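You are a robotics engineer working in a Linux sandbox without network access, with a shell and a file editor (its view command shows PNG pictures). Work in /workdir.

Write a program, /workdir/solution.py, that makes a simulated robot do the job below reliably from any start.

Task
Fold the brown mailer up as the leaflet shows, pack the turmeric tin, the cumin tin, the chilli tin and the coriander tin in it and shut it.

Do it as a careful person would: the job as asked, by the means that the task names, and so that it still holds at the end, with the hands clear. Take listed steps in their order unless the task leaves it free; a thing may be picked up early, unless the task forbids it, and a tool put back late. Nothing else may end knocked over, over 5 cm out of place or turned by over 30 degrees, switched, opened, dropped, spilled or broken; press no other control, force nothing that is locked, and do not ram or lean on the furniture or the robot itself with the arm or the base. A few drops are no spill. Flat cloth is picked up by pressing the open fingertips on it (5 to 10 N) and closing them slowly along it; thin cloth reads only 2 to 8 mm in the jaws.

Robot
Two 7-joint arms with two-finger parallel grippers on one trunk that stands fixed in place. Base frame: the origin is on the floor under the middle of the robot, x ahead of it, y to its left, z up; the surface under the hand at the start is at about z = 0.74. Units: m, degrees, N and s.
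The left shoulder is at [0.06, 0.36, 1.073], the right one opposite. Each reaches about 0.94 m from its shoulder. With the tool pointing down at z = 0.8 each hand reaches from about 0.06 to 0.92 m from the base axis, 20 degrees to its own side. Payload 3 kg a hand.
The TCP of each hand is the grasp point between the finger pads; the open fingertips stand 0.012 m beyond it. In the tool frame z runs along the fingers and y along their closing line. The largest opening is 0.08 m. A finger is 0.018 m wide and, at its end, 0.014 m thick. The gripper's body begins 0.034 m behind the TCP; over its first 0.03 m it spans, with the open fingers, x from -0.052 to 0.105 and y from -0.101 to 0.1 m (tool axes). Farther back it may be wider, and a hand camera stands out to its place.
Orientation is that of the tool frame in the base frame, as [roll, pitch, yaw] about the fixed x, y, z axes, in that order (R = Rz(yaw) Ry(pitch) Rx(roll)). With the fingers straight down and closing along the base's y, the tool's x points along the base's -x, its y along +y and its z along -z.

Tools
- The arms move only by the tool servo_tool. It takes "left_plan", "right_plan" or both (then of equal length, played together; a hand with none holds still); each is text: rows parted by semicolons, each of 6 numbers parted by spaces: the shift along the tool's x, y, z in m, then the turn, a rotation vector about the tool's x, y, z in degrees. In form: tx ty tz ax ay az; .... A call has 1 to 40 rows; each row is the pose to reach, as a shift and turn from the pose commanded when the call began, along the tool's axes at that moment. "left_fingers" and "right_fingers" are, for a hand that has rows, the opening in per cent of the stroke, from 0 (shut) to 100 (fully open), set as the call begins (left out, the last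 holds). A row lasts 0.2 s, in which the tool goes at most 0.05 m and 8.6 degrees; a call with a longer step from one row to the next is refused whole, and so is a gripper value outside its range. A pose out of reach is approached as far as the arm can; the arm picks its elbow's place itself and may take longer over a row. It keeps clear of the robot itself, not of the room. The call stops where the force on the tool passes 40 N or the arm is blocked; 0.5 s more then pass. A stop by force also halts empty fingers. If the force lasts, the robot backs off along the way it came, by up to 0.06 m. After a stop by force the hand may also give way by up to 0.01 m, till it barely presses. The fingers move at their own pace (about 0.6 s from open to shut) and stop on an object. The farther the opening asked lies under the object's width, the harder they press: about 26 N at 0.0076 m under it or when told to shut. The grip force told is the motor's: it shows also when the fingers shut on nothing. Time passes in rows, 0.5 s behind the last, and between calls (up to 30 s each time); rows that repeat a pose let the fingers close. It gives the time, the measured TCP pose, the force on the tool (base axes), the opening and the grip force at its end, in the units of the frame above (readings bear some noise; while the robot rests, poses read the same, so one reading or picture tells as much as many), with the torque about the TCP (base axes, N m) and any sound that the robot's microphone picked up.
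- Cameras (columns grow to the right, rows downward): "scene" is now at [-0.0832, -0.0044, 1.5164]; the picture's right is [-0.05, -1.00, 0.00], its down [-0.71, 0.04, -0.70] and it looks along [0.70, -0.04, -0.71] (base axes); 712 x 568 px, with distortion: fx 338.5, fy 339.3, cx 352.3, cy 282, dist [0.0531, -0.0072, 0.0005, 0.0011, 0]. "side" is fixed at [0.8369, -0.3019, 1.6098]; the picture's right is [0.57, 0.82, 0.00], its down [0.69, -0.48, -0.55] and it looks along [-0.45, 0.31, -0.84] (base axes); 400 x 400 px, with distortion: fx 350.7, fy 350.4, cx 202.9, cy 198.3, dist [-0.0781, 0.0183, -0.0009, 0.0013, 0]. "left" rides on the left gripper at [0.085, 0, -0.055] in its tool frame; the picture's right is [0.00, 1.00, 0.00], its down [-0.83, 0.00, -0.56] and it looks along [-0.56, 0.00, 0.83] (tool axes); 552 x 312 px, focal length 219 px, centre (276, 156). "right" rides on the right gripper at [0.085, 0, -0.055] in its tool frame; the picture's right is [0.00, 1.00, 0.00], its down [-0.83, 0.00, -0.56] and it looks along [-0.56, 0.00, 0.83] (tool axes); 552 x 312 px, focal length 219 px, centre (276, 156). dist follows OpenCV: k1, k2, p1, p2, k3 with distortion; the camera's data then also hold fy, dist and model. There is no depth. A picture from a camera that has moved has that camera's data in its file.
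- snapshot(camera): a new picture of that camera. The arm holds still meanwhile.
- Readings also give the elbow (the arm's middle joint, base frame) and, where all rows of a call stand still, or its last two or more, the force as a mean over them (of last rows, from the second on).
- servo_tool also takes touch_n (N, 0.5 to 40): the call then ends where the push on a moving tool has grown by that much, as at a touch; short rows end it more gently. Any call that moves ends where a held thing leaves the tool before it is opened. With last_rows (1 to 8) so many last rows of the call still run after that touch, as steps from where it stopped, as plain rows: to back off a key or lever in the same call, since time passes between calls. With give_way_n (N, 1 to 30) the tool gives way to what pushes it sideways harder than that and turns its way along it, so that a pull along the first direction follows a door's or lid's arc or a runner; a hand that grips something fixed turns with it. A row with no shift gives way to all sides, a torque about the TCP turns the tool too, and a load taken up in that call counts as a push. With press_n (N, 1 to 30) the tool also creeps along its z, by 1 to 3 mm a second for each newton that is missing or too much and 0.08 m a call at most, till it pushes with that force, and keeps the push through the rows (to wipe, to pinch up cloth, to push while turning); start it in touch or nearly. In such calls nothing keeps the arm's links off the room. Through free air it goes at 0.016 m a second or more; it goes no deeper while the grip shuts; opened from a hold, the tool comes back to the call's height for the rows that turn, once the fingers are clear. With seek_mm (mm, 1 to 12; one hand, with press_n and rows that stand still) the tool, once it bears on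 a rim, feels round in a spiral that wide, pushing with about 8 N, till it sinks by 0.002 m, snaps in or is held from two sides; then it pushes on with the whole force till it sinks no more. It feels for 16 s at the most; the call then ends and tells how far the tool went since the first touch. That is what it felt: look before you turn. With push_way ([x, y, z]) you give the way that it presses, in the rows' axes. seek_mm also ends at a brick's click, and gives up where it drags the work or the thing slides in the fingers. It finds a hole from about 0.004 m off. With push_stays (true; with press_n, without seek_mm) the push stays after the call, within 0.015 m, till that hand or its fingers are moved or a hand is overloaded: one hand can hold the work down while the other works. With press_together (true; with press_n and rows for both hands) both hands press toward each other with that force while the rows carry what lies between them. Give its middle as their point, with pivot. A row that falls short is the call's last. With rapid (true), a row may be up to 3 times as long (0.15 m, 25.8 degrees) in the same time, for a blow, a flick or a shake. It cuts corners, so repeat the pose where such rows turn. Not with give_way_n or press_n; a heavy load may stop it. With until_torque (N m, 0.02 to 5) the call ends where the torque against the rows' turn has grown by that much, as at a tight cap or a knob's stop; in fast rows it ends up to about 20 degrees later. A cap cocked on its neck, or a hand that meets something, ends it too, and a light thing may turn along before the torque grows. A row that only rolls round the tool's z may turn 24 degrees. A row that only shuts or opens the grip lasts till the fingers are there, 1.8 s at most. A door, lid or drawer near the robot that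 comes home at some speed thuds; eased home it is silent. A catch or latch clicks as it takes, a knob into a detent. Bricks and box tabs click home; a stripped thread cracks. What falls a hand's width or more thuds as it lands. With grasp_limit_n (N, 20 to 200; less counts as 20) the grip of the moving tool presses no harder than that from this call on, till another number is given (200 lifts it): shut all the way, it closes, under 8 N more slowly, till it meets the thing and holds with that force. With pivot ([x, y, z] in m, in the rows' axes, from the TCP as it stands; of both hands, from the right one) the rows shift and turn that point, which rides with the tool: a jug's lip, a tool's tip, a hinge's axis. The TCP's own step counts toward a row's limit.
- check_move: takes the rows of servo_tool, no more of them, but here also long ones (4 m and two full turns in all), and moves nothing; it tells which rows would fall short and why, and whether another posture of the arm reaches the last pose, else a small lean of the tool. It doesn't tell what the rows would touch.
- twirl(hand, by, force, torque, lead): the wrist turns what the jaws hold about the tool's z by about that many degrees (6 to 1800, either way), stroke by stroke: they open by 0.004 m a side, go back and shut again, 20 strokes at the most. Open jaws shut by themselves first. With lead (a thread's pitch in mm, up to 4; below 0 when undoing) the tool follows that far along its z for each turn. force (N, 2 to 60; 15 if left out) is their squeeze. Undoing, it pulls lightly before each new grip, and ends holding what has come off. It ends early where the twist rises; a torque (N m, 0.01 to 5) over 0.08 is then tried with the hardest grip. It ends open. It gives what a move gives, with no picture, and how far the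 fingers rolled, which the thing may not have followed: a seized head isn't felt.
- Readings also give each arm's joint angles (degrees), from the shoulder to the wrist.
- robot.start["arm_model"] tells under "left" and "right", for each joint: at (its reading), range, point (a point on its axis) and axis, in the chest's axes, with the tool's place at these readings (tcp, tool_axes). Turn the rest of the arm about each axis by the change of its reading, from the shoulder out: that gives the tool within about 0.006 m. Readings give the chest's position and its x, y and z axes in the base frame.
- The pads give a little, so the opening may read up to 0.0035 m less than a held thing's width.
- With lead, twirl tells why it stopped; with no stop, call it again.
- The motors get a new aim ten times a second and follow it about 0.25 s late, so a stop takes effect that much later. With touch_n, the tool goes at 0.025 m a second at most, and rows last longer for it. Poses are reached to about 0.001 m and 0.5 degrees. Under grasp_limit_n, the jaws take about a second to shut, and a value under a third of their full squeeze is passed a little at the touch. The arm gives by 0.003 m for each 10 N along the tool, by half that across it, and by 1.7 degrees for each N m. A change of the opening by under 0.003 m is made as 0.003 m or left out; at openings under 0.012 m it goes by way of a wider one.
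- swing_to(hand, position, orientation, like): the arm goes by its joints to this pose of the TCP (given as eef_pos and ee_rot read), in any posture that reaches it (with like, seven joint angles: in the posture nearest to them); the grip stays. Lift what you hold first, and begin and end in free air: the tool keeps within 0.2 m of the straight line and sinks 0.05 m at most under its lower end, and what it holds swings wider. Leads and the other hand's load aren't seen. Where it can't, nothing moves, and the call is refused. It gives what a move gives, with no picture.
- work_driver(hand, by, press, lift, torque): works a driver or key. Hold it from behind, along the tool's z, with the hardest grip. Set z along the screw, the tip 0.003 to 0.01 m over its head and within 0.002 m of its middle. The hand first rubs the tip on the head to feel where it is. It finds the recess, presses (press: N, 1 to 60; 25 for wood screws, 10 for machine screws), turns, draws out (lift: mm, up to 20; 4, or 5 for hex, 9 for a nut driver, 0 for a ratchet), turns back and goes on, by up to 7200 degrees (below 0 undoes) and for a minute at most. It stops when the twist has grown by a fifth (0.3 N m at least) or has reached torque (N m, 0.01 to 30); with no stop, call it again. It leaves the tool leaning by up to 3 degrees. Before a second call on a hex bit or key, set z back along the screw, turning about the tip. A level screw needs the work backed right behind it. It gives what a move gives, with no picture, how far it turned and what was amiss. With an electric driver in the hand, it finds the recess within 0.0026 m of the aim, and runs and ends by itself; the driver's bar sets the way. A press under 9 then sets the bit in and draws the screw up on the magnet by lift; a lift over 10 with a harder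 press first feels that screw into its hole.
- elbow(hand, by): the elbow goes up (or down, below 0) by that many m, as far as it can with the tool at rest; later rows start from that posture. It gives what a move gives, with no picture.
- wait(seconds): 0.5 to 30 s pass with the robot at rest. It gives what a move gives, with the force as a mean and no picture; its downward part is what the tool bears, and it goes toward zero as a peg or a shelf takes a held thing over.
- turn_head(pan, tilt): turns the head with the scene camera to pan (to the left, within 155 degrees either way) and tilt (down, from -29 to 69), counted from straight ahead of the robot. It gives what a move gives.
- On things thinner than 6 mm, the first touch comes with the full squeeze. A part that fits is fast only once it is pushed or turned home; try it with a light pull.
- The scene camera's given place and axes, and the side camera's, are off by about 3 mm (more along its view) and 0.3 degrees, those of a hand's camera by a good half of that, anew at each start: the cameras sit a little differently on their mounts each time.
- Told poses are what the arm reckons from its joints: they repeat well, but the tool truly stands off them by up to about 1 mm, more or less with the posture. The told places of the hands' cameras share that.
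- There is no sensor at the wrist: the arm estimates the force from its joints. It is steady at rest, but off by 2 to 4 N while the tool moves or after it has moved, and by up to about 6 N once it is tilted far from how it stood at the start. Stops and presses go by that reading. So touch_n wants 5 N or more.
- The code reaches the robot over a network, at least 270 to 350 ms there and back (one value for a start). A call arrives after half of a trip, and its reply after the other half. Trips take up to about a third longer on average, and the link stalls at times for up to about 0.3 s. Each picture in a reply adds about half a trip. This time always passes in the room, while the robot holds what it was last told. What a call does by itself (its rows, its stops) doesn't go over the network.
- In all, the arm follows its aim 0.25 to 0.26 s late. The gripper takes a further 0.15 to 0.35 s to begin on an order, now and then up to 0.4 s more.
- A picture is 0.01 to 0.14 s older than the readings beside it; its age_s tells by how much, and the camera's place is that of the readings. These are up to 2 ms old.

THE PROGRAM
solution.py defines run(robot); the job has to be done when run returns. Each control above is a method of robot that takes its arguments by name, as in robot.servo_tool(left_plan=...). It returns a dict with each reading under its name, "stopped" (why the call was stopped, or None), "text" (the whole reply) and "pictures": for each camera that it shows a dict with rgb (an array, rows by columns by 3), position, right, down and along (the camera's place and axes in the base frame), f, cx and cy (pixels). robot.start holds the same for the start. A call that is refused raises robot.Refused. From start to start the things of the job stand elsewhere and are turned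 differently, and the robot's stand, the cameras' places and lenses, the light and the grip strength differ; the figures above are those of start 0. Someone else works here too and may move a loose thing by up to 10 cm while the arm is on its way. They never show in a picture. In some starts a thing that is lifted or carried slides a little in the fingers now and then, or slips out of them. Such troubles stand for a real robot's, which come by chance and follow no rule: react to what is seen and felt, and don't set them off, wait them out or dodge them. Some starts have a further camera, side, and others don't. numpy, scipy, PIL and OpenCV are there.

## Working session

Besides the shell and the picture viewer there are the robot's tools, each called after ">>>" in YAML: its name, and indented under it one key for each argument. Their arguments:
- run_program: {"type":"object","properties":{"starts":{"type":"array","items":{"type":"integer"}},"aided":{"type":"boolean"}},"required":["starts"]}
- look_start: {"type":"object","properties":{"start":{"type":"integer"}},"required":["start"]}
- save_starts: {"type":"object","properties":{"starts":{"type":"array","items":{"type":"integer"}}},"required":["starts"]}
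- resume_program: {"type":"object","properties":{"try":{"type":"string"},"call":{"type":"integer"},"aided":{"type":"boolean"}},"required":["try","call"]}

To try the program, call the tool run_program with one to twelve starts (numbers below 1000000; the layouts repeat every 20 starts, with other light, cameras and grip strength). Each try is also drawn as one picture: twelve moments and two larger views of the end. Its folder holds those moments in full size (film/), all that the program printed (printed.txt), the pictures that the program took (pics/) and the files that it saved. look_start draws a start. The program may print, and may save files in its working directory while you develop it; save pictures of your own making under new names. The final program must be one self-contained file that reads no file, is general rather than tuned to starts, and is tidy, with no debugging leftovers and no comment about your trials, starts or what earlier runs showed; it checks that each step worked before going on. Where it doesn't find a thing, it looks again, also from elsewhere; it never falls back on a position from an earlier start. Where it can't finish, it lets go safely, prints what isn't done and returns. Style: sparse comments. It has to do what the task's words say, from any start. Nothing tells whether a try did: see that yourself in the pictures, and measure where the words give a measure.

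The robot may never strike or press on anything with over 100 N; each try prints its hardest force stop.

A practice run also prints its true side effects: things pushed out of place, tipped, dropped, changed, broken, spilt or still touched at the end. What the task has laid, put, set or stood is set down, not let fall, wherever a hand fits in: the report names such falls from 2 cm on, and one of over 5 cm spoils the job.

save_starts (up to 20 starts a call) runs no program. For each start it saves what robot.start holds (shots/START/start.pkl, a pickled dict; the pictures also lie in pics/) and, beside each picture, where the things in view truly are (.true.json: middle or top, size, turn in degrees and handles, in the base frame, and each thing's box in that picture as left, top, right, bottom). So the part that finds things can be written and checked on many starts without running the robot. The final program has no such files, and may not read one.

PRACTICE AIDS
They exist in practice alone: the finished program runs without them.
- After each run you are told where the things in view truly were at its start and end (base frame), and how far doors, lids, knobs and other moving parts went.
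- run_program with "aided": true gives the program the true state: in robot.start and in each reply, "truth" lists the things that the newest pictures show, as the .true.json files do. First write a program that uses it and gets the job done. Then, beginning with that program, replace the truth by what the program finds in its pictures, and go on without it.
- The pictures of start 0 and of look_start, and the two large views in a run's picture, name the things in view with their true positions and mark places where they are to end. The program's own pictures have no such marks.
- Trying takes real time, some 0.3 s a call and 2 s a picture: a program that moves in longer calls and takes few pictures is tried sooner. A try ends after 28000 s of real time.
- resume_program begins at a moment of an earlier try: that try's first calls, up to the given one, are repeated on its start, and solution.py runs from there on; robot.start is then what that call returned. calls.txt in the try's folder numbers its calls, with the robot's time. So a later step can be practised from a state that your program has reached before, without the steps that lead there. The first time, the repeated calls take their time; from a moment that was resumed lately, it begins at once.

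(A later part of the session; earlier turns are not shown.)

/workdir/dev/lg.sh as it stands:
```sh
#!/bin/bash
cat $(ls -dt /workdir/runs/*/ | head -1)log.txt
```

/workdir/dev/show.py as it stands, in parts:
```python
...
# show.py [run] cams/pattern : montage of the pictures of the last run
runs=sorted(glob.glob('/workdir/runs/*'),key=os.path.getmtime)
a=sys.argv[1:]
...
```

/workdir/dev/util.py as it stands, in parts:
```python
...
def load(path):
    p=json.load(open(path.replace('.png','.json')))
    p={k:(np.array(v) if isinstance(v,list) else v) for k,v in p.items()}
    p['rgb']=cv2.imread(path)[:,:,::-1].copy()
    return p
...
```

View /workdir/pics/a.png

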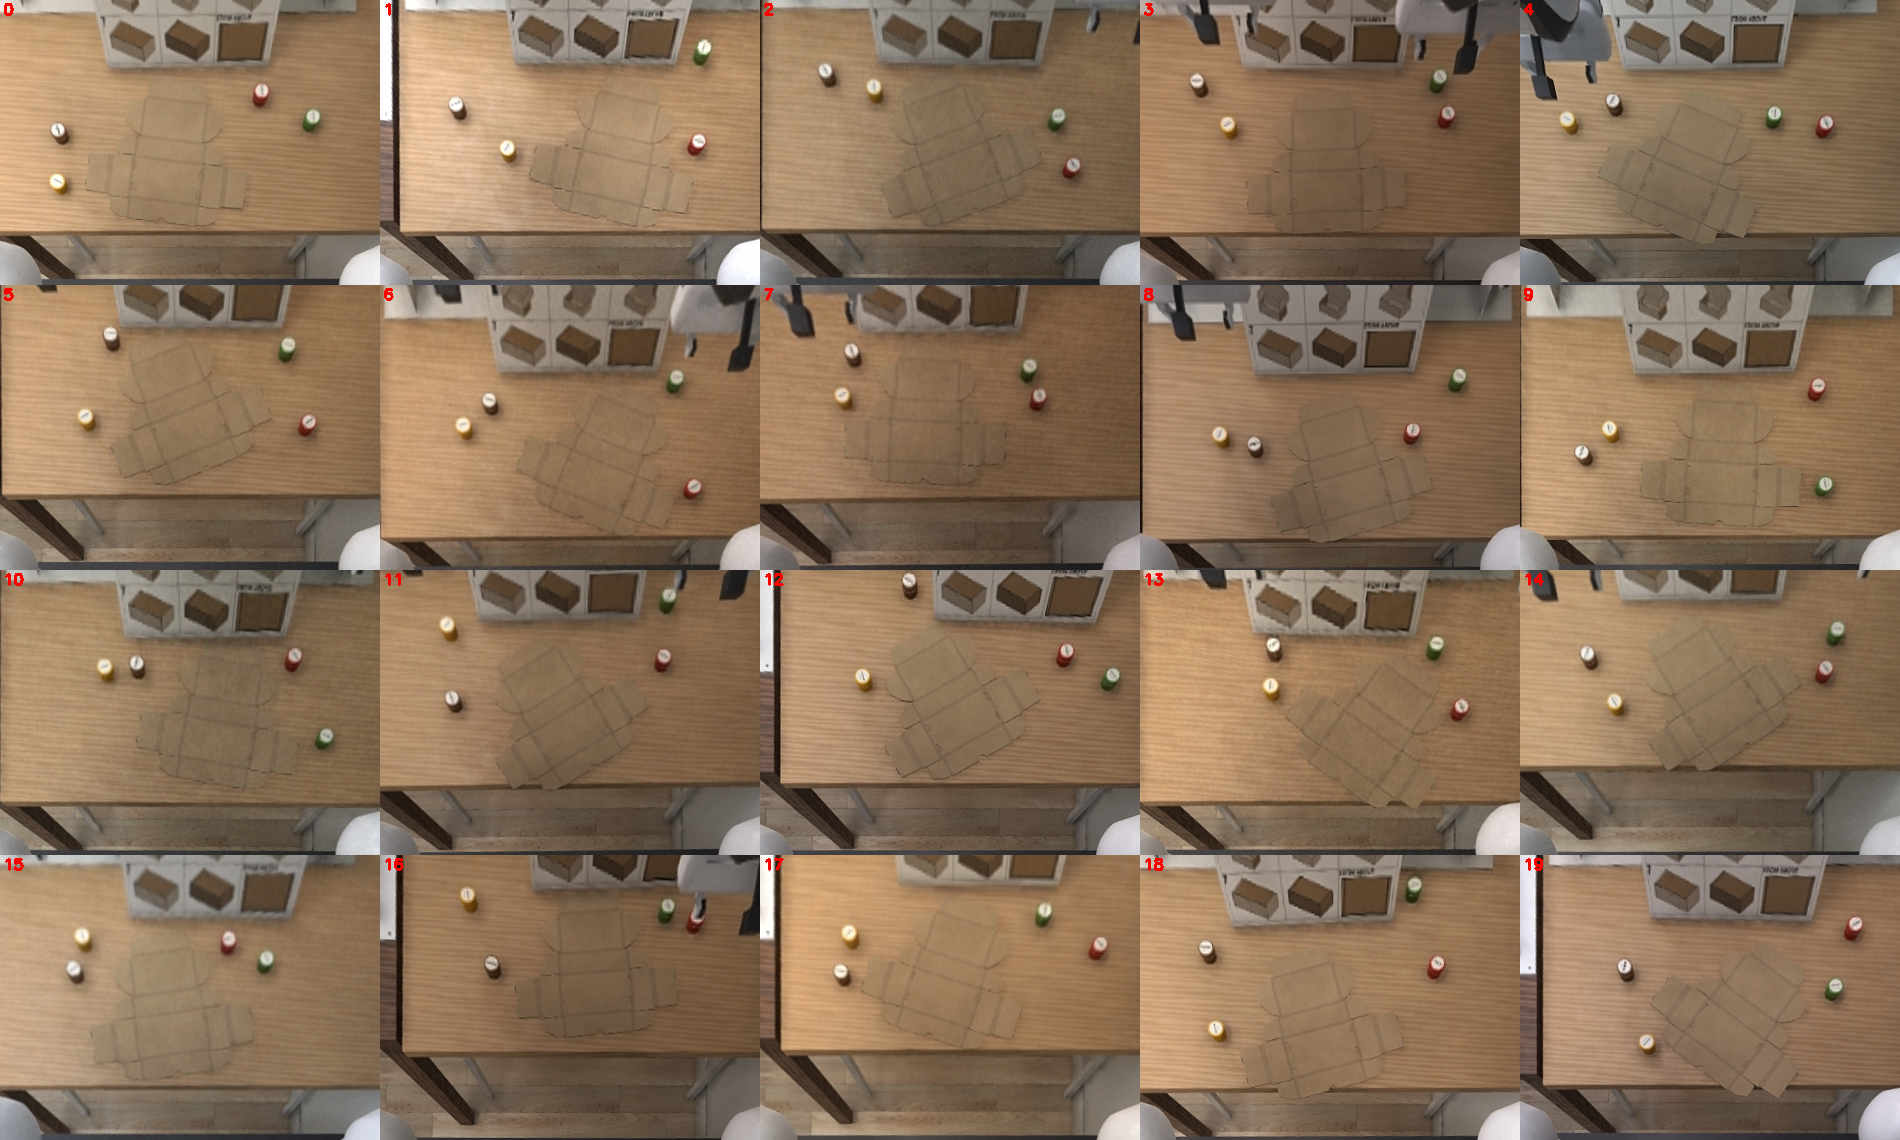

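```bash
cd /workdir; cat > dev/lib0.py <<'E'
import numpy as np, json
from scipy.spatial.transform import Rotation as Rot
LOG=open('log.txt','w')
def log(*a):
    print(*a,file=LOG,flush=True)
np.set_printoptions(precision=1,suppress=True,linewidth=200)
def rot(ax,deg): return Rot.from_euler(ax,deg,degrees=True).as_matrix()
def sd(a): return np.sin(np.radians(a))
def cd(a): return np.cos(np.radians(a))
DOWN=rot('y',180); L,R=1,-1; NAME={1:'left',-1:'right'}; TIP=12.4
def T(p,M=np.eye(3)):
    A=np.eye(4); A[:3,:3]=M; A[:3,3]=p; return A
inv=np.linalg.inv
def gap(A,B):
    D=inv(A)@B
    return np.linalg.norm(D[:3,3]),np.degrees(Rot.from_matrix(D[:3,:3]).magnitude())
def split(s,A):
    M=A[:3,:3]@DOWN.T
    w=np.cross([0,0,1],M[:,2]); n=np.linalg.norm(w); w=w*np.arctan2(n,M[2,2])/max(n,1e-9)
    Z=Rot.from_rotvec(-w).as_matrix()@M
    yaw=(-s*np.degrees(np.arctan2(Z[1,0],Z[0,0]))+130)%360-130
    return np.r_[A[:3,3],w[:2],yaw]
def join(s,q):
    return T(q[:3],Rot.from_rotvec([q[3],q[4],0]).as_matrix()@rot('z',-s*q[5])@DOWN)
class Bot:
    def __init__(b,robot):
        b.r=robot; b.o=robot.start; b.cmd={s:b.pose(s) for s in(L,R)}; b.F=T([0,0,740]); b.th={}; b.note(b.o); b.n=0
    def note(b,o):
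        b.last={t['name'].replace('brown mailer','').strip():t for t in o.get('truth',[])}; b.th.update(b.last)
    def pose(b,s):
        return T(np.array(b.o[NAME[s]+'_eef_pos'])*1000,Rot.from_euler('xyz',b.o[NAME[s]+'_ee_rot'],degrees=True).as_matrix())
    def frame(b,x,y,yaw): b.F=T([x,y,740],rot('z',yaw))
    def at(b,s,u,v,z,out=0,back=0,yaw=0,tip=(0,0)):
        M=rot('x',-s*out)@rot('y',back)@rot('z',-s*yaw)@DOWN
        return b.F@T(np.array([u,s*v,z])-M@[tip[0],s*tip[1],TIP],M)
    def width(b,s): return b.o[NAME[s]+'_width']*1000
    def force(b,s): return b.F[:3,:3].T@b.o[NAME[s]+'_force']
    def rep(b,tag,hs):
        txt=f'[{b.n}] {tag} t={b.o["time"]:.0f}'
        for s in hs:
            e=b.F[:3,:3].T@(b.pose(s)-b.cmd[s])[:3,3]; a=gap(b.pose(s),b.cmd[s])[1]
            txt+=f' {NAME[s][0]} F{np.round(b.force(s)).astype(int)} w{b.width(s):.1f}'+(f' ERR{e} {a:.1f}' if np.linalg.norm(e)>2.5 or a>2 else '')
        snd={k:v for k,v in b.o.items() if 'sound' in k or 'heard' in k}
        if tag or b.o['stopped'] or snd or 'ERR' in txt: log(txt,(b.o['stopped'] or '')[:90],snd or '')
    def rows(b,s,way,v,w):
        out=[];A=b.cmd[s]
        for B in way:
            p,q=split(s,A),split(s,B)
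            a=abs(p[5]-q[5])+np.degrees(np.linalg.norm(p[3:5]-q[3:5]))
            n=max(1,int(np.ceil(max(np.linalg.norm(p[:3]-q[:3])/(v*.2),a/(w*.2))-1e-6)))
            out+=[join(s,p+(q-p)*(i+1)/n) for i in range(n)]; A=B
        return out
    def move(b,ways,v=150,w=40,grip={},tag='',hold=0,**kw):
        ways={s:(x if isinstance(x,list) else [x]) for s,x in ways.items()}
        for s in grip: ways.setdefault(s,[b.cmd[s]])
        Q={s:b.rows(s,x,v,w) for s,x in ways.items()}
        n=max(map(len,Q.values()))+hold
        for s in Q: Q[s]+=[Q[s][-1]]*(n-len(Q[s]))
        for i in range(0,n,40):
            a=dict(kw)
            for s in Q:
                D=[inv(b.cmd[s])@B for B in Q[s][i:i+40]]
                a[NAME[s]+'_plan']='; '.join(' '.join(f'{x:.5f}' for x in [*d[:3,3]/1000,*Rot.from_matrix(d[:3,:3]).as_rotvec(degrees=True)]) for d in D)
            for s in grip: a[NAME[s]+'_fingers']=grip[s]/0.8
            b.o=b.r.servo_tool(**a); b.n+=1; b.note(b.o)
            for s in Q: b.cmd[s]=Q[s][i:i+40][-1]
            if i+40>=n or b.o['stopped']: b.rep(tag,Q)
            if b.o['stopped']:
                for s in (L,R): b.cmd[s]=b.pose(s)
                return False
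        return True
    def go(b,s,way,grip=None,**kw): return b.move({s:way},grip={} if grip is None else {s:grip},**kw)
    def over(b,s,B,z):
        A=b.cmd[s].copy(); C=B.copy()
        A[2,3]=max(A[2,3],740+z); C[2,3]=max(C[2,3],740+z)
        return [A,C,B]
    def shift(b,s,du=0,dv=0,dz=0):
        return T(b.F[:3,:3]@[du,s*dv,dz])@b.cmd[s]
    def wait(b,t):
        b.o=b.r.wait(seconds=t); b.n+=1; b.note(b.o)
    def snap(b,*cams):
        for c in cams:
            o=b.r.snapshot(camera=NAME.get(c,c)); b.n+=1; b.note(o)
        return o['pictures'][NAME.get(c,c)]
    def ang(b,tag=''):
        t=b.th['']; p=inv(b.F)@[*np.array(t['centre'])*1000,1]
        log('     ',tag,'at',np.round(p[:3]).astype(int),'yaw',round(t['yaw']+90-np.degrees(np.arctan2(b.F[1,0],b.F[0,0]))),'tilt',t['tilt'],' '.join((''.join(w[0] for w in k.split()) if ' ' in k else k)+f'={t["now"]:.0f}'+('' if k in b.last else '?') for k,t in sorted(b.th.items()) if abs(t.get('now',0))>1.4))
PIV={'':(0,0),'left outer wall':(0,93),'right outer wall':(0,-93),'front wall':(-54,0),'back wall':(54,0)}
def locate(b,*cams):
    b.th={}; b.snap(*(cams or ['side']))
    ks=[k for k in PIV if k in b.th]; t=b.th['']
    a=np.array([PIV[k] for k in ks])@[1,1j]; c=np.array([b.th[k].get('pivot',t['centre'])[:2] for k in ks])@[1000,1000j]
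    w=t['yaw']+90
    if len(ks)>2: w=np.clip(np.degrees(np.angle(((c-c.mean())*(a-a.mean()).conj()).sum())),w-.5,w+.5)
    p=c.mean()-np.exp(1j*np.radians(w))*a.mean()
    b.frame(p.real,p.imag,w); log('frame',round(p.real,1),round(p.imag,1),round(w,1)); b.ang()
E
cat > dev/s1.py <<'E'
def press(b,s,u,v,way=None,grip=None,depth=-3,**kw):
    B=b.at(s,u,v,8,**kw)
    b.go(s,b.over(s,B,way) if way else B,grip=grip,v=200)
    b.go(s,b.at(s,u,v,4,**kw),v=10)
    b.go(s,b.at(s,u,v,depth,**kw),v=3,tag='press')
def front_wall(b,s):
    press(b,-s,25,45,way=120,grip=70,back=15,yaw=180,tip=(9,0))
    k=dict(back=-35,tip=(-9,0))
    b.go(s,b.over(s,b.at(s,-125,50,-3,**k),100)[:2]+[b.at(s,-125,50,40,**k)],grip=0,v=200)
    b.go(s,[b.at(s,-115,50,-3,**k)],v=50)
    b.go(s,[b.at(s,-104,50,-2,**k)],v=10,tag='under')
    def arc(a,r): return b.at(s,-54-r*cd(a)-1.3*sd(a),50,1.3+r*sd(a)-1.3*cd(a),**k)
    b.go(s,[arc(a,47) for a in range(2,30,4)],v=20,tag='30'); b.ang()
    b.go(s,[arc(a,43) for a in range(36,133,6)],v=40,tag='132'); b.ang()
    b.wait(30)
    b.go(s,[arc(a,43) for a in range(126,60,-12)]+[b.at(s,-130,50,80,**k)],v=80); b.ang()
    b.move({-s:[b.shift(-s,dz=120),b.at(-s,0,220,170)],s:b.at(s,-60,220,170)},v=200)
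E
cat > dev/mk.sh <<'E'
#!/bin/bash
cat /workdir/dev/lib0.py /workdir/dev/s1.py - > /workdir/solution.py
E
dev/mk.sh <<'E'
def run(robot):
    b=Bot(robot); locate(b,'scene','side')
    press(b,L,5,20,way=120,grip=80,depth=0,yaw=180)
    b.go(L,b.shift(L,du=-45),v=20); b.go(L,b.shift(L,dz=20))
    locate(b,'scene','side')
    front_wall(b,R)
    locate(b,'scene','side')
    # regrip and square up
    k=dict(yaw=90)
    b.go(L,b.over(L,b.at(L,-61,35,38,**k),130),grip=50,v=200)
    b.go(L,b.cmd[L],grip=0,hold=4,tag='grip'); b.ang()
    b.go(L,b.at(L,-54,35,39,**k),tag='upright'); b.ang()
    b.frame(420,0,0)
    b.go(L,b.at(L,-54,35,39,**k),v=50,tag='moved'); b.ang()
    for a in (5,10,15):
        b.go(L,b.at(L,-54-38*sd(a),35,1+38*cd(a),back=-a,**k),tag=f'tip{a}',hold=2); b.ang()
    b.snap('side'); b.ang(); log(b.th.get('tuck flap'))
    b.snap('scene')
E
```

```text
(no output)
```

>>> run_program:
  starts: [7]
  aided: true

```text
start 7: the program ran to its end; ended at 94 s after 31 calls; force stops 0; side effects: none; picture: runs/013_start7/film.png
truly, at the start (base frame, m): brown mailer middle [0.484, 0.061, 0.741], turned -93.0 degrees; turmeric tin middle [0.588, 0.27, 0.753], turned -65.0 degrees; brown mailer inside top [0.488, 0.061, 0.743], turned -93.0 degrees; cumin tin middle [0.7, 0.245, 0.753], turned -164.0 degrees; chilli tin middle [0.582, -0.232, 0.753], turned -159.0 degrees; coriander tin middle [0.658, -0.208, 0.753], turned 52.0 degrees; brown mailer left wall top middle [0.492, 0.213, 0.741], turned to 0.0 degrees (shut 90.0, open 0.0); brown mailer left outer wall middle [0.49, 0.182, 0.741], turned to -0.0 degrees (shut 90.0, open 0.0); brown mailer left inner wall middle [0.493, 0.243, 0.741], turned to 0.0 degrees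 (shut 90.0, open 0.0); brown mailer left front ear middle [0.41, 0.179, 0.741], turned to -0.0 degrees (shut 90.0, open 0.0); brown mailer left back ear middle [0.57, 0.17, 0.741], turned to 0.0 degrees (shut 90.0, open 0.0); brown mailer right inner wall middle [0.474, -0.121, 0.741], turned to 0.0 degrees (shut 90.0, open 0.0); brown mailer right back ear middle [0.558, -0.056, 0.741], turned to 0.0 degrees (shut 90.0, open 0.0); brown mailer right wall top middle [0.476, -0.091, 0.741], turned to 0.0 degrees (shut 90.0, open 0.0); brown mailer right lid wing middle [0.64, -0.049, 0.741], turned to 0.0 degrees (shut 90.0, open 0.0); brown mailer front wall middle [0.403, 0.065, 0.741], turned to 0.0 degrees (shut 90.0, open 0.0)
truly, at the end (base frame, m): brown mailer middle [0.455, 0.062, 0.742], turned -93.0 degrees; turmeric tin middle [0.588, 0.27, 0.753], turned -65.0 degrees; brown mailer inside top [0.459, 0.062, 0.743], turned -93.0 degrees; cumin tin middle [0.7, 0.245, 0.753], turned -164.0 degrees; chilli tin middle [0.582, -0.232, 0.753], turned -159.0 degrees; coriander tin middle [0.658, -0.208, 0.753], turned 52.0 degrees; brown mailer front wall middle [0.374, 0.066, 0.742], turned to 0.0 degrees (shut 90.0, open 0.0); brown mailer right front ear middle [0.369, -0.048, 0.742], turned to 0.0 degrees (shut 90.0, open 0.0); brown mailer right outer wall middle [0.449, -0.059, 0.742], turned to 0.0 degrees (shut 90.0, open 0.0); brown mailer left front ear middle [0.38, 0.179, 0.742], turned to 0.0 degrees (shut 90.0, open 0.0); brown mailer right wall top middle [0.447, -0.09, 0.742], turned to -0.0 degrees (shut 90.0, open 0.0); brown mailer right inner wall middle [0.446, -0.12, 0.742], turned to -0.0 degrees (shut 90.0, open 0.0); brown mailer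 left outer wall middle [0.461, 0.183, 0.742], turned to 0.0 degrees (shut 90.0, open 0.0); brown mailer back wall middle [0.536, 0.058, 0.742], turned to -0.0 degrees (shut 90.0, open 0.0); brown mailer right back ear middle [0.529, -0.056, 0.742], turned to 0.0 degrees (shut 90.0, open 0.0); brown mailer left wall top middle [0.462, 0.213, 0.742], turned to -0.0 degrees (shut 90.0, open 0.0)
truly, parts that move: brown mailer left wall top turns from 90 (shut) to 0 (open) degrees: 0 at the start, 0 to 0 on the way, -0 at the end; brown mailer left outer wall turns from 90 (shut) to 0 (open) degrees: -0 at the start, -0 to -0 on the way, 0 at the end; brown mailer left inner wall turns from 90 (shut) to 0 (open) degrees: 0 at the start, 0 to 0 on the way, -0 at the end; brown mailer left front ear turns from 90 (shut) to 0 (open) degrees: -0 at the start, -0 to -0 on the way, 0 at the end; brown mailer left back ear turns from 90 (shut) to 0 (open) degrees: 0 at the start, 0 to 0 on the way, 0 at the end; brown mailer right inner wall turns from 90 (shut) to 0 (open) degrees: 0 at the start, 0 to 0 on the way, -0 at the end; brown mailer right back ear turns from 90 (shut) to 0 (open) degrees: 0 at the start, 0 to 0 on the way, 0 at the end; brown mailer right wall top turns from 90 (shut) to 0 (open) degrees: 0 at the start, 0 to 0 on the way, -0 at the end
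```

```bash
cd /workdir; dev/lg.sh
```

```text
frame 484.0 61.1 -3.1
       at [0 0 1] yaw 0 tilt 0 
[5] press t=11 l F[-2  2 10] w80.1 ERR[-0.  -0.6  3. ] 0.2  
[6]  t=14 l F[4 1 7] w80.1 ERR[ 1.1 -0.2  3. ] 0.2  
frame 454.2 62.0 -2.9
       at [0 0 2] yaw 0 tilt 0 
[12] press t=23 l F[-6  4 17] w69.9 ERR[-0.2 -0.9  5.6] 0.3  
[13]  t=26 r F[0 0 1] w0.0 ERR[141.4 -98.9 152.6] 17.6  
[14]  t=27 r F[0 1 0] w0.0 ERR[131.1 -98.4 192.6] 17.6  
[15] under t=29 r F[-2  0  0] w0.0 ERR[131.1 -98.  189. ] 17.7  
[16] 30 t=32 r F[ 0 -1  0] w0.0 ERR[137.3 -97.6 185.4] 17.7  
       at [0 0 1] yaw 0 tilt 0 
[17] 132 t=36 r F[-1  0 -1] w0.0 ERR[138.2 -95.6 164. ] 17.7  
       at [0 0 1] yaw 0 tilt 0 
[19]  t=70 r F[-2  0 -1] w0.0 ERR[156.7 -97.8 193. ] 17.6  
       at [1 0 1] yaw 0 tilt 0 
[20]  t=77 l F[ 0 -2  0] w69.9 r F[0 1 0] w0.0 ERR[186.3 -94.8 164.3] 17.7  
frame 455.0 61.8 -2.5
       at [0 0 2] yaw 0 tilt 0 
[24] grip t=84 l F[0 0 0] w0.0  
       at [0 0 2] yaw 0 tilt 0 
[25] upright t=86 l F[-1  1 -1] w0.0  
       at [0 0 2] yaw 0 tilt 0 
[26] moved t=88 l F[0 0 1] w0.0  
       at [35 62  2] yaw -3 tilt 0 
[27] tip5 t=90 l F[0 0 0] w0.0  
       at [35 62  2] yaw -3 tilt 0 
[28] tip10 t=91 l F[ 0 -1  0] w0.0  
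       at [35 62  2] yaw -3 tilt 0 
[29] tip15 t=93 l F[ 0  1 -1] w0.0  
       at [35 62  2] yaw -3 tilt 0 
       at [35 62  2] yaw -3 tilt 0 
{'name': 'brown mailer tuck flap', 'centre': [0.692, 0.05, 0.741], 'handles': [[0.708, 0.049, 0.741]], 'moves': 'turns', 'axis': [-0.05, -1.0, 0.0], 'pivot': [0.668, 0.051, 0.741], 'now': 0.0, 'shut_open': [90.0, 0.0]}
```

```bash
cd /workdir; python3 - <<'E'
import re
s=open('dev/lib0.py').read()
s=s.replace("""            if b.o['stopped']:
                for s in (L,R): b.cmd[s]=b.pose(s)
                return False""","""            short=[s for s in Q if gap(b.pose(s),b.cmd[s])[0]>14 or gap(b.pose(s),b.cmd[s])[1]>5]
            if b.o['stopped'] or short:
                log('   !!',b.o['text'].split('time:')[0][:400].replace('\\n',' '))
                for s in (L,R) if b.o['stopped'] else short: b.cmd[s]=b.pose(s)
                if b.strict: raise Halt()
                return False""")
s=s.replace("b.note(b.o); b.n=0","b.note(b.o); b.n=0; b.strict=True")
s=s.replace("class Bot:","class Halt(Exception): pass\nclass Bot:")
s+='''
def run(robot):
    b=Bot(robot)
    try: main(b)
    except Halt: log('HALT'); b.snap('scene','side')
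'''
open('dev/lib0.py','w').write(s)
E
dev/mk.sh <<'E'
def main(b):
    b.frame(450,0,0); b.strict=False
    def probe(tag,A,far,near):
        b.go(R,b.at(R,0,330,200),v=200)
        b.go(L,A,v=200); b.go(R,far,v=200)
        ok=b.go(R,near,v=60)
        p=inv(b.F)@b.pose(R); q=inv(b.F)@b.pose(L)
        log(tag,ok,'rel',(p-q)[:3,3],b.o['left_joint angles'],b.o['right_joint angles'],b.o['left_elbow'],b.o['right_elbow'])
        b.go(R,far,v=200)
    z=130
    probe('y90 y90',b.at(L,0,60,z,yaw=90),b.at(R,0,250,z,yaw=90),b.at(R,0,20,z,yaw=90))
    log(b.o['text'])
    probe('y0 y0',b.at(L,0,100,z),b.at(R,0,250,z),b.at(R,0,115,z))
    probe('y90o15 y90',b.at(L,0,60,z,yaw=90,out=15),b.at(R,0,250,z,yaw=90),b.at(R,0,20,z,yaw=90))
    probe('y90o30 y90',b.at(L,0,60,z,yaw=90,out=30),b.at(R,0,250,z,yaw=90),b.at(R,0,0,z,yaw=90))
    probe('y90o15 y90o15',b.at(L,0,60,z,yaw=90,out=15),b.at(R,0,250,z,yaw=90,out=15),b.at(R,0,0,z,yaw=90,out=15))
E
```

```text
(no output)
```

>>> run_program:
  starts: [7]

```text
start 7: the program ran to its end; ended at 76 s after 25 calls; force stops 0; side effects: none; picture: runs/014_start7/film.png
truly, at the start (base frame, m): brown mailer middle [0.484, 0.061, 0.741], turned -93.0 degrees; turmeric tin middle [0.588, 0.27, 0.753], turned -65.0 degrees; brown mailer inside top [0.488, 0.061, 0.743], turned -93.0 degrees; cumin tin middle [0.7, 0.245, 0.753], turned -164.0 degrees; chilli tin middle [0.582, -0.232, 0.753], turned -159.0 degrees; coriander tin middle [0.658, -0.208, 0.753], turned 52.0 degrees; brown mailer left wall top middle [0.492, 0.213, 0.741], turned to 0.0 degrees (shut 90.0, open 0.0); brown mailer left outer wall middle [0.49, 0.182, 0.741], turned to -0.0 degrees (shut 90.0, open 0.0); brown mailer left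 inner wall middle [0.493, 0.243, 0.741], turned to 0.0 degrees (shut 90.0, open 0.0); brown mailer left front ear middle [0.41, 0.179, 0.741], turned to -0.0 degrees (shut 90.0, open 0.0); brown mailer left back ear middle [0.57, 0.17, 0.741], turned to 0.0 degrees (shut 90.0, open 0.0); brown mailer right inner wall middle [0.474, -0.121, 0.741], turned to 0.0 degrees (shut 90.0, open 0.0); brown mailer right back ear middle [0.558, -0.056, 0.741], turned to 0.0 degrees (shut 90.0, open 0.0); brown mailer right wall top middle [0.476, -0.091, 0.741], turned to 0.0 degrees (shut 90.0, open 0.0); brown mailer right lid wing middle [0.64, -0.049, 0.741], turned to 0.0 degrees (shut 90.0, open 0.0); brown mailer front wall middle [0.403, 0.065, 0.741], turned to 0.0 degrees (shut 90.0, open 0.0)
truly, at the end (base frame, m): brown mailer middle [0.484, 0.061, 0.741], turned -93.0 degrees; turmeric tin middle [0.588, 0.27, 0.753], turned -65.0 degrees; brown mailer inside top [0.488, 0.061, 0.743], turned -93.0 degrees; cumin tin middle [0.7, 0.245, 0.753], turned -164.0 degrees; chilli tin middle [0.582, -0.232, 0.753], turned -159.0 degrees; coriander tin middle [0.658, -0.208, 0.753], turned 52.0 degrees; brown mailer front wall middle [0.403, 0.065, 0.741], turned to 0.0 degrees (shut 90.0, open 0.0); brown mailer back wall middle [0.565, 0.057, 0.741], turned to -0.0 degrees (shut 90.0, open 0.0); brown mailer left front ear middle [0.41, 0.179, 0.741], turned to -0.0 degrees (shut 90.0, open 0.0); brown mailer right front ear middle [0.398, -0.048, 0.741], turned to -0.0 degrees (shut 90.0, open 0.0); brown mailer left outer wall middle [0.49, 0.182, 0.741], turned to -0.0 degrees (shut 90.0, open 0.0); brown mailer right outer wall middle [0.477, -0.06, 0.741],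 turned to -0.0 degrees (shut 90.0, open 0.0); brown mailer right inner wall middle [0.474, -0.121, 0.741], turned to 0.0 degrees (shut 90.0, open 0.0); brown mailer left wall top middle [0.492, 0.213, 0.741], turned to 0.0 degrees (shut 90.0, open 0.0); brown mailer right wall top middle [0.476, -0.091, 0.741], turned to 0.0 degrees (shut 90.0, open 0.0); brown mailer left back ear middle [0.57, 0.17, 0.741], turned to 0.0 degrees (shut 90.0, open 0.0)
truly, parts that move: brown mailer left wall top turns from 90 (shut) to 0 (open) degrees: 0 at the start, 0 to 0 on the way, 0 at the end; brown mailer left outer wall turns from 90 (shut) to 0 (open) degrees: -0 at the start, -0 to -0 on the way, -0 at the end; brown mailer left inner wall turns from 90 (shut) to 0 (open) degrees: 0 at the start, 0 to 0 on the way, 0 at the end; brown mailer left front ear turns from 90 (shut) to 0 (open) degrees: -0 at the start, -0 to -0 on the way, -0 at the end; brown mailer left back ear turns from 90 (shut) to 0 (open) degrees: 0 at the start, 0 to 0 on the way, 0 at the end; brown mailer right inner wall turns from 90 (shut) to 0 (open) degrees: 0 at the start, 0 to 0 on the way, 0 at the end; brown mailer right back ear turns from 90 (shut) to 0 (open) degrees: 0 at the start, 0 to 0 on the way, 0 at the end; brown mailer right wall top turns from 90 (shut) to 0 (open) degrees: 0 at the start, 0 to 0 on the way, 0 at the end
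```

```bash
cd /workdir; dev/lg.sh | cut -c1-420
```

```text
[4]  t=14 r F[ -1 -15   1] w80.1 ERR[  0.9 -17.   -1.5] 0.8  
   !! 
y90 y90 False rel [   0.1 -102.5    0.3] [22.7, 9.2, 13.8, 139.7, -2.4, 31.2, -51.3] [-2.4, 14.9, 40.6, 136.0, -16.4, 33.3, -39.1] [0.172, 0.292, 1.372] [0.2039, -0.312, 1.362]
[5]  t=16 r F[-1  2  0] w80.1 ERR[-1.6  5.1  4.3] 0.5  
time: 16.5
left_eef_pos: [0.45, 0.0599, 0.8823]
left_ee_rot: [-179.8, 0.0, 90.2]
left_force: [0.3, 0.0, -0.3]
left_wrist_torque: [-0.02, 0.08, 0.15]
left_width: 0.0801
left_finger_force: 0.1
left_joint angles: [23.4, 9.4, 13.7, 138.9, -3.9, 32.1, -49.5]
left_elbow: [0.1721, 0.29, 1.3722]
right_eef_pos: [0.4484, -0.2449, 0.8867]
right_ee_rot: [-179.7, -0.4, -90.0]
right_force: [-0.6, 1.5, -0.2]
right_wrist_torque: [-0.16, -0.12, -0.01]
right_width: 0.0801
right_finger_force: 0.1
right_joint angles: [-17.3, -4.3, 34.8, 155.5, 4.1, 27.9, -76.3]
right_elbow: [0.116, -0.328, 1.3931]
right joints allow a turn about the tool's z of: [230.0, -130.0]
chest position: [-0.0002, 0.0001, 1.0731]
chest axes: [[1.0, -0.0001, 0.0], [0.0001, 1.0, -0.0001], [0.0, 0.0001, 1.0]]
head pan, tilt: [5.8, 48.8]
[6]  t=20 r F[0 1 0] w80.1 ERR[-1.8  5.8  6. ] 0.6  
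[8]  t=25 r F[0 0 0] w80.1 ERR[-2.1  5.1  4. ] 0.7  
[9]  t=28 r F[0 1 0] w80.1 ERR[-1.4  5.2  2.1] 0.7  
y0 y0 True rel [  -0.7 -210.     1.9] [28.4, 5.9, 5.2, 143.7, -1.3, 30.4, 34.6] [-25.9, 9.4, 57.1, 144.2, -16.4, 32.0, 45.0] [0.1568, 0.2989, 1.3789] [0.176, -0.3401, 1.3768]
[10]  t=30 r F[-2  1  0] w80.1 ERR[-1.4  5.3  4.1] 0.5  
[11]  t=31 r F[ 0  0 -1] w80.1 ERR[-2.   6.   5.5] 0.6  
[13]  t=38 r F[-1  1 -1] w80.1 ERR[-1.4  4.8  4.7] 0.9  
y90o15 y90 True rel [ -1.4 -88.5   1.2] [14.0, 7.9, 22.1, 144.5, 29.8, 21.1, -81.4] [-10.2, 19.5, 49.9, 133.4, -25.6, 36.0, -30.9] [0.1679, 0.301, 1.3751] [0.224, -0.3261, 1.3528]
[15]  t=45 r F[-1  1  0] w80.1 ERR[-1.6  5.3  4.4] 0.7  
[16]  t=48 r F[0 0 0] w80.1 ERR[-1.9  6.   5.2] 0.8  
[18]  t=53 r F[0 1 0] w80.1 ERR[-1.1  5.2  4.6] 0.8  
[19]  t=58 r F[ 0 -1  0] w80.1 ERR[ -0.7 -17.3   1.2] 0.8  
   !! 
y90o30 y90 False rel [ -0.2 -83.2   3. ] [5.7, 8.8, 30.1, 143.8, 63.2, 22.5, -113.5] [-9.6, 20.1, 50.0, 132.3, -26.3, 38.1, -29.8] [0.174, 0.3069, 1.374] [0.2269, -0.3242, 1.352]
[24]  t=74 r F[ -1 -14   0] w80.1 ERR[ 0.3 -4.5 -0.5] 0.8  
y90o15 y90o15 True rel [ -1.  -74.5  -0.3] [13.3, 7.9, 22.9, 144.4, 29.0, 21.1, -80.5] [-6.3, 17.1, 45.3, 139.3, 1.8, 18.9, -55.0] [0.1682, 0.301, 1.3749] [0.2141, -0.318, 1.3582]
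```

```bash
cd /workdir; python3 - <<'E'
s=open('dev/lib0.py').read()
s=s.replace("""log('   !!',b.o['text'].split('time:')[0][:400].replace('\\n',' '))""","""log('   !!',[l[:250] for l in b.o['text'].split('\\n') if not l.startswith(('time','left_','right_','chest','head'))],[b.o[NAME[s]+'_joint angles'] for s in (L,R)])""")
open('dev/lib0.py','w').write(s)
import pickle
st=pickle.load(open('shots/7/start.pkl','rb'))
m=st['arm_model']
for h in m:
    print(h,m[h] if h=='right' else '')
E
(cat dev/lib0.py; sed -n '/^def press/,$p' runs/013*/solution.py | sed 's/^def run(robot):/def main(b):/; s/b=Bot(robot); //') > solution.py
```

```text
left 
right {'at': [12.93, 2.86, 4.91, 120.46, -0.28, 56.67, 17.99], 'range': [[-164.0, 164.0], [-99.0, 99.0], [-164.0, 164.0], [6.0, 174.0], [-164.0, 164.0], [-33.0, 179.0], [-209.0, 119.0]], 'point': [[0.06, -0.36, 0.0], [0.06, -0.36, 0.0], [0.0754, -0.3565, 0.3156], [0.1538, -0.3312, 0.3115], [0.5022, -0.2185, 0.1695], [0.5022, -0.2185, 0.1695], [0.586, -0.1913, 0.0626]], 'axis': [[0.0, 0.0, 1.0], [-0.2237, 0.9747, 0.0], [0.0486, 0.0112, 0.9988], [-0.3062, 0.9519, 0.0043], [0.7948, 0.2581, -0.5492], [-0.3088, 0.9511, 0.0002], [0.0002, 0.0003, -1.0]], 'slides': [False, False, False, False, False, False, False], 'tcp': [0.586, -0.1913, -0.0374], 'tool_axes': [[-1.0, 0.0001, -0.0002], [0.0001, 1.0, 0.0003], [0.0002, 0.0003, -1.0]]}
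```

>>> run_program:
  starts: [7]
  aided: true

```text
start 7: the program ran to its end; ended at 27 s after 15 calls; force stops 0; side effects: kit is still touched; picture: runs/015_start7/film.png
truly, at the start (base frame, m): brown mailer middle [0.484, 0.061, 0.741], turned -93.0 degrees; turmeric tin middle [0.588, 0.27, 0.753], turned -65.0 degrees; brown mailer inside top [0.488, 0.061, 0.743], turned -93.0 degrees; cumin tin middle [0.7, 0.245, 0.753], turned -164.0 degrees; chilli tin middle [0.582, -0.232, 0.753], turned -159.0 degrees; coriander tin middle [0.658, -0.208, 0.753], turned 52.0 degrees; brown mailer left wall top middle [0.492, 0.213, 0.741], turned to 0.0 degrees (shut 90.0, open 0.0); brown mailer left outer wall middle [0.49, 0.182, 0.741], turned to -0.0 degrees (shut 90.0, open 0.0); brown mailer left inner wall middle [0.493, 0.243, 0.741], turned to 0.0 degrees (shut 90.0, open 0.0); brown mailer left front ear middle [0.41, 0.179, 0.741], turned to -0.0 degrees (shut 90.0, open 0.0); brown mailer left back ear middle [0.57, 0.17, 0.741], turned to 0.0 degrees (shut 90.0, open 0.0); brown mailer right inner wall middle [0.474, -0.121, 0.741], turned to 0.0 degrees (shut 90.0, open 0.0); brown mailer right back ear middle [0.558, -0.056, 0.741], turned to 0.0 degrees (shut 90.0, open 0.0); brown mailer right wall top middle [0.476, -0.091, 0.741], turned to 0.0 degrees (shut 90.0, open 0.0); brown mailer right lid wing middle [0.64, -0.049, 0.741], turned to 0.0 degrees (shut 90.0, open 0.0); brown mailer front wall middle [0.403, 0.065, 0.741], turned to 0.0 degrees (shut 90.0, open 0.0)
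truly, at the end (base frame, m): brown mailer middle [0.452, 0.062, 0.741], turned -93.0 degrees; turmeric tin middle [0.588, 0.27, 0.753], turned -65.0 degrees; brown mailer inside top [0.456, 0.062, 0.743], turned -93.0 degrees; cumin tin middle [0.7, 0.245, 0.753], turned -164.0 degrees; chilli tin middle [0.582, -0.232, 0.753], turned -159.0 degrees; coriander tin middle [0.658, -0.208, 0.753], turned 52.0 degrees; brown mailer back wall middle [0.533, 0.059, 0.742], turned to 0.0 degrees (shut 90.0, open 0.0); brown mailer left outer wall middle [0.457, 0.183, 0.742], turned to 0.0 degrees (shut 90.0, open 0.0); brown mailer left back ear middle [0.537, 0.172, 0.742], turned to 0.0 degrees (shut 90.0, open 0.0); brown mailer left wall top middle [0.459, 0.214, 0.742], turned to -0.0 degrees (shut 90.0, open 0.0); brown mailer front wall middle [0.371, 0.066, 0.742], turned to 0.0 degrees (shut 90.0, open 0.0); brown mailer left front ear middle [0.377, 0.179, 0.742], turned to 0.0 degrees (shut 90.0, open 0.0); brown mailer left inner wall middle [0.46, 0.244, 0.742], turned to -0.0 degrees (shut 90.0, open 0.0); brown mailer lid middle [0.613, 0.055, 0.742], turned to 0.0 degrees (shut 90.0, open 0.0); brown mailer left lid wing middle [0.618, 0.157, 0.742], turned to 0.0 degrees (shut 90.0, open 0.0); brown mailer right outer wall middle [0.447, -0.059, 0.742], turned to 0.0 degrees (shut 90.0, open 0.0)
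truly, parts that move: brown mailer left wall top turns from 90 (shut) to 0 (open) degrees: 0 at the start, 0 to 0 on the way, -0 at the end; brown mailer left outer wall turns from 90 (shut) to 0 (open) degrees: -0 at the start, -0 to -0 on the way, 0 at the end; brown mailer left inner wall turns from 90 (shut) to 0 (open) degrees: 0 at the start, 0 to 0 on the way, -0 at the end; brown mailer left front ear turns from 90 (shut) to 0 (open) degrees: -0 at the start, -0 to -0 on the way, 0 at the end; brown mailer left back ear turns from 90 (shut) to 0 (open) degrees: 0 at the start, 0 to 0 on the way, 0 at the end; brown mailer right inner wall turns from 90 (shut) to 0 (open) degrees: 0 at the start, 0 to 0 on the way, 0 at the end; brown mailer right back ear turns from 90 (shut) to 0 (open) degrees: 0 at the start, 0 to 0 on the way, 0 at the end; brown mailer right wall top turns from 90 (shut) to 0 (open) degrees: 0 at the start, 0 to 0 on the way, 0 at the end
```

```bash
cd /workdir; dev/lg.sh | cut -c1-620; python3 - <<'E'
import glob,cv2,numpy as np
r=sorted(glob.glob('runs/*'))[-1]
f=sorted(glob.glob(r+'/pics/*.png'))[-2:]
a,c=[cv2.imread(x) for x in f]
cv2.imwrite('pics/a.png',np.hstack([a,cv2.resize(c,(568,568))]))
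E
```

```text
frame 484.0 61.1 -3.1
       at [0 0 1] yaw 0 tilt 0 
[5] press t=11 l F[-2  2 10] w80.1 ERR[-0.  -0.6  3. ] 0.2  
[6]  t=14 l F[3 1 7] w80.1 ERR[ 1.9 -0.7  3. ] 0.1  
frame 452.0 62.4 -2.5
       at [0 0 2] yaw 0 tilt 0 
[12] press t=23 l F[-6  3 18] w69.9 ERR[ 0.2 -0.7  5.7] 0.2  
[13]  t=26 r F[0 0 0] w0.0 ERR[141.1 -98.1 151.6] 17.3  
   !! ['right hand out of reach, approached as far as the arm can: row 7 (row 7: the arm would meet the other arm; short by 0.039 m and 3.0 degrees)', "right joints allow a turn about the tool's z of: [60.0, -260.0]"] [[17.3, 30.8, 11.9, 128.3, 0.4, 34.9, -154.7], [18.4, -3.7, 17.1, 149.4, -26.9, 22.2, 60.6]]
HALT
```

View /workdir/pics/a.png

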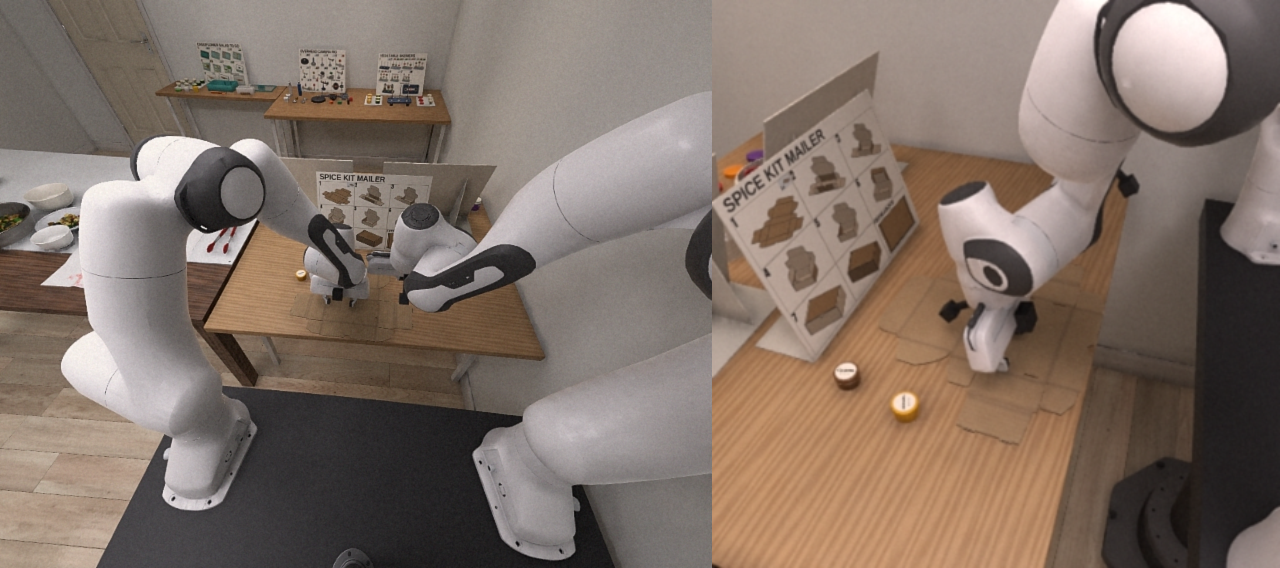

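```bash
cd /workdir; python3 - <<'E'
s=open('dev/lib0.py').read()
s=s.replace("""short=[s for s in Q if gap(b.pose(s),b.cmd[s])[0]>14 or gap(b.pose(s),b.cmd[s])[1]>5]""","""short=[s for s in Q if NAME[s]+' hand out of reach' in b.o['text']]""")
s=s.replace("np.linalg.norm(e)>2.5 or a>2","np.linalg.norm(e[:2])>2.5 or abs(e[2])>7 or a>2")
open('dev/lib0.py','w').write(s)
s=open('dev/s1.py').read()
s=s.replace("b.go(s,b.over(s,b.at(s,-125,50,-3,**k),100)[:2]+[b.at(s,-125,50,40,**k)],grip=0,v=200)","b.go(s,[b.at(s,-125,200,100,**k),b.at(s,-125,50,40,**k)],grip=0,v=200)")
s=s.replace("b.move({-s:[b.shift(-s,dz=120),b.at(-s,0,220,170)],s:b.at(s,-60,220,170)},v=200)","b.go(s,b.at(s,-60,240,130),v=200); b.go(-s,[b.shift(-s,dz=100),b.at(-s,0,220,130,yaw=90)],v=200)")
open('dev/s1.py','w').write(s)
E
dev/mk.sh <<'E'
def main(b):
    locate(b,'scene','side')
    press(b,L,5,20,way=120,grip=80,depth=0,yaw=180)
    b.go(L,b.shift(L,du=-45),v=20); b.go(L,b.shift(L,dz=20))
    locate(b,'scene','side')
    front_wall(b,R)
    locate(b,'side')
    k=dict(yaw=90)
    b.go(L,b.over(L,b.at(L,-61,35,38,**k),130),grip=50,v=200)
    b.go(L,b.cmd[L],grip=0,hold=4,tag='grip'); b.ang()
    b.go(L,b.at(L,-54,35,39,**k),tag='upright'); b.ang()
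    b.frame(420,0,0)
    b.go(L,b.at(L,-54,35,39,**k),v=50,tag='moved'); b.ang()
    for a in (5,10,15):
        b.go(L,b.at(L,-54-38*sd(a),35,1+38*cd(a),back=-a,**k),tag=f'tip{a}',hold=2); b.ang()
    b.snap('side'); b.ang(); log(b.th.get('tuck flap'))
E
cat > dev/last.sh <<'E'
#!/bin/bash
# last N pictures of the last run, full frames
python3 - "$@" <<'P'
import glob,cv2,numpy as np,sys,os
r=max(glob.glob('/workdir/runs/*'),key=os.path.getmtime)
a=sys.argv[1:]; n=int(a[0]); fs=sorted(glob.glob(r+'/pics/*.png'))
if a[1:]: fs=[f for f in fs if any(k in os.path.basename(f) for k in a[1:])]
ims=[]
for f in fs[-n:]:
    im=cv2.imread(f)
    if 'scene' in f: im=im[170:430,180:540]
    elif 'side' not in f: im=im[::-1,::-1]
    im=cv2.resize(im,(int(im.shape[1]*330/im.shape[0]),330),interpolation=cv2.INTER_CUBIC); cv2.putText(im,os.path.basename(f)[:-4],(3,14),0,0.5,(0,0,255),1); ims.append(im)
rows=[[]]
for im in ims:
    if sum(i.shape[1] for i in rows[-1])+im.shape[1]>1760: rows.append([])
    rows[-1].append(im)
rows=[np.hstack(x) for x in rows]; W=max(x.shape[1] for x in rows)
cv2.imwrite('/workdir/pics/a.png',np.vstack([np.pad(x,((0,0),(0,W-x.shape[1]),(0,0))) for x in rows]))
P
E
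chmod +x dev/last.sh
```

```text
(no output)
```

>>> run_program:
  starts: [7]
  aided: true

```text
start 7: the program ran to its end; ended at 96 s after 30 calls; force stops 0; side effects: none; picture: runs/016_start7/film.png
truly, at the start (base frame, m): brown mailer middle [0.484, 0.061, 0.741], turned -93.0 degrees; turmeric tin middle [0.588, 0.27, 0.753], turned -65.0 degrees; brown mailer inside top [0.488, 0.061, 0.743], turned -93.0 degrees; cumin tin middle [0.7, 0.245, 0.753], turned -164.0 degrees; chilli tin middle [0.582, -0.232, 0.753], turned -159.0 degrees; coriander tin middle [0.658, -0.208, 0.753], turned 52.0 degrees; brown mailer left wall top middle [0.492, 0.213, 0.741], turned to 0.0 degrees (shut 90.0, open 0.0); brown mailer left outer wall middle [0.49, 0.182, 0.741], turned to -0.0 degrees (shut 90.0, open 0.0); brown mailer left inner wall middle [0.493, 0.243, 0.741], turned to 0.0 degrees (shut 90.0, open 0.0); brown mailer left front ear middle [0.41, 0.179, 0.741], turned to -0.0 degrees (shut 90.0, open 0.0); brown mailer left back ear middle [0.57, 0.17, 0.741], turned to 0.0 degrees (shut 90.0, open 0.0); brown mailer right inner wall middle [0.474, -0.121, 0.741], turned to 0.0 degrees (shut 90.0, open 0.0); brown mailer right back ear middle [0.558, -0.056, 0.741], turned to 0.0 degrees (shut 90.0, open 0.0); brown mailer right wall top middle [0.476, -0.091, 0.741], turned to 0.0 degrees (shut 90.0, open 0.0); brown mailer right lid wing middle [0.64, -0.049, 0.741], turned to 0.0 degrees (shut 90.0, open 0.0); brown mailer front wall middle [0.403, 0.065, 0.741], turned to 0.0 degrees (shut 90.0, open 0.0)
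truly, at the end (base frame, m): brown mailer middle [0.454, 0.061, 0.742], turned -92.0 degrees; turmeric tin middle [0.588, 0.27, 0.753], turned -65.0 degrees; brown mailer inside top [0.458, 0.061, 0.743], turned -92.0 degrees; cumin tin middle [0.7, 0.245, 0.753], turned -164.0 degrees; chilli tin middle [0.582, -0.232, 0.753], turned -159.0 degrees; coriander tin middle [0.658, -0.208, 0.753], turned 52.0 degrees; brown mailer front wall middle [0.373, 0.064, 0.742], turned to 0.9 degrees (shut 90.0, open 0.0); brown mailer right front ear middle [0.37, -0.05, 0.742], turned to 0.0 degrees (shut 90.0, open 0.0); brown mailer right outer wall middle [0.45, -0.06, 0.742], turned to 0.0 degrees (shut 90.0, open 0.0); brown mailer left front ear middle [0.378, 0.177, 0.742], turned to 0.0 degrees (shut 90.0, open 0.0); brown mailer right inner wall middle [0.448, -0.121, 0.742], turned to -0.0 degrees (shut 90.0, open 0.0); brown mailer right wall top middle [0.449, -0.09, 0.742], turned to -0.0 degrees (shut 90.0, open 0.0); brown mailer left outer wall middle [0.458, 0.182, 0.742], turned to 0.0 degrees (shut 90.0, open 0.0); brown mailer back wall middle [0.536, 0.059, 0.742], turned to -0.0 degrees (shut 90.0, open 0.0); brown mailer right back ear middle [0.531, -0.055, 0.742], turned to 0.0 degrees (shut 90.0, open 0.0); brown mailer left wall top middle [0.459, 0.213, 0.742], turned to 0.0 degrees (shut 90.0, open 0.0)
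truly, parts that move: brown mailer left wall top turns from 90 (shut) to 0 (open) degrees: 0 at the start, 0 to 0 on the way, 0 at the end; brown mailer left outer wall turns from 90 (shut) to 0 (open) degrees: -0 at the start, -0 to -0 on the way, 0 at the end; brown mailer left inner wall turns from 90 (shut) to 0 (open) degrees: 0 at the start, 0 to 0 on the way, 0 at the end; brown mailer left front ear turns from 90 (shut) to 0 (open) degrees: -0 at the start, -0 to -0 on the way, 0 at the end; brown mailer left back ear turns from 90 (shut) to 0 (open) degrees: 0 at the start, 0 to 0 on the way, 0 at the end; brown mailer right inner wall turns from 90 (shut) to 0 (open) degrees: 0 at the start, 0 to 0 on the way, -0 at the end; brown mailer right back ear turns from 90 (shut) to 0 (open) degrees: 0 at the start, 0 to 0 on the way, 0 at the end; brown mailer right wall top turns from 90 (shut) to 0 (open) degrees: 0 at the start, 0 to 0 on the way, -0 at the end
```

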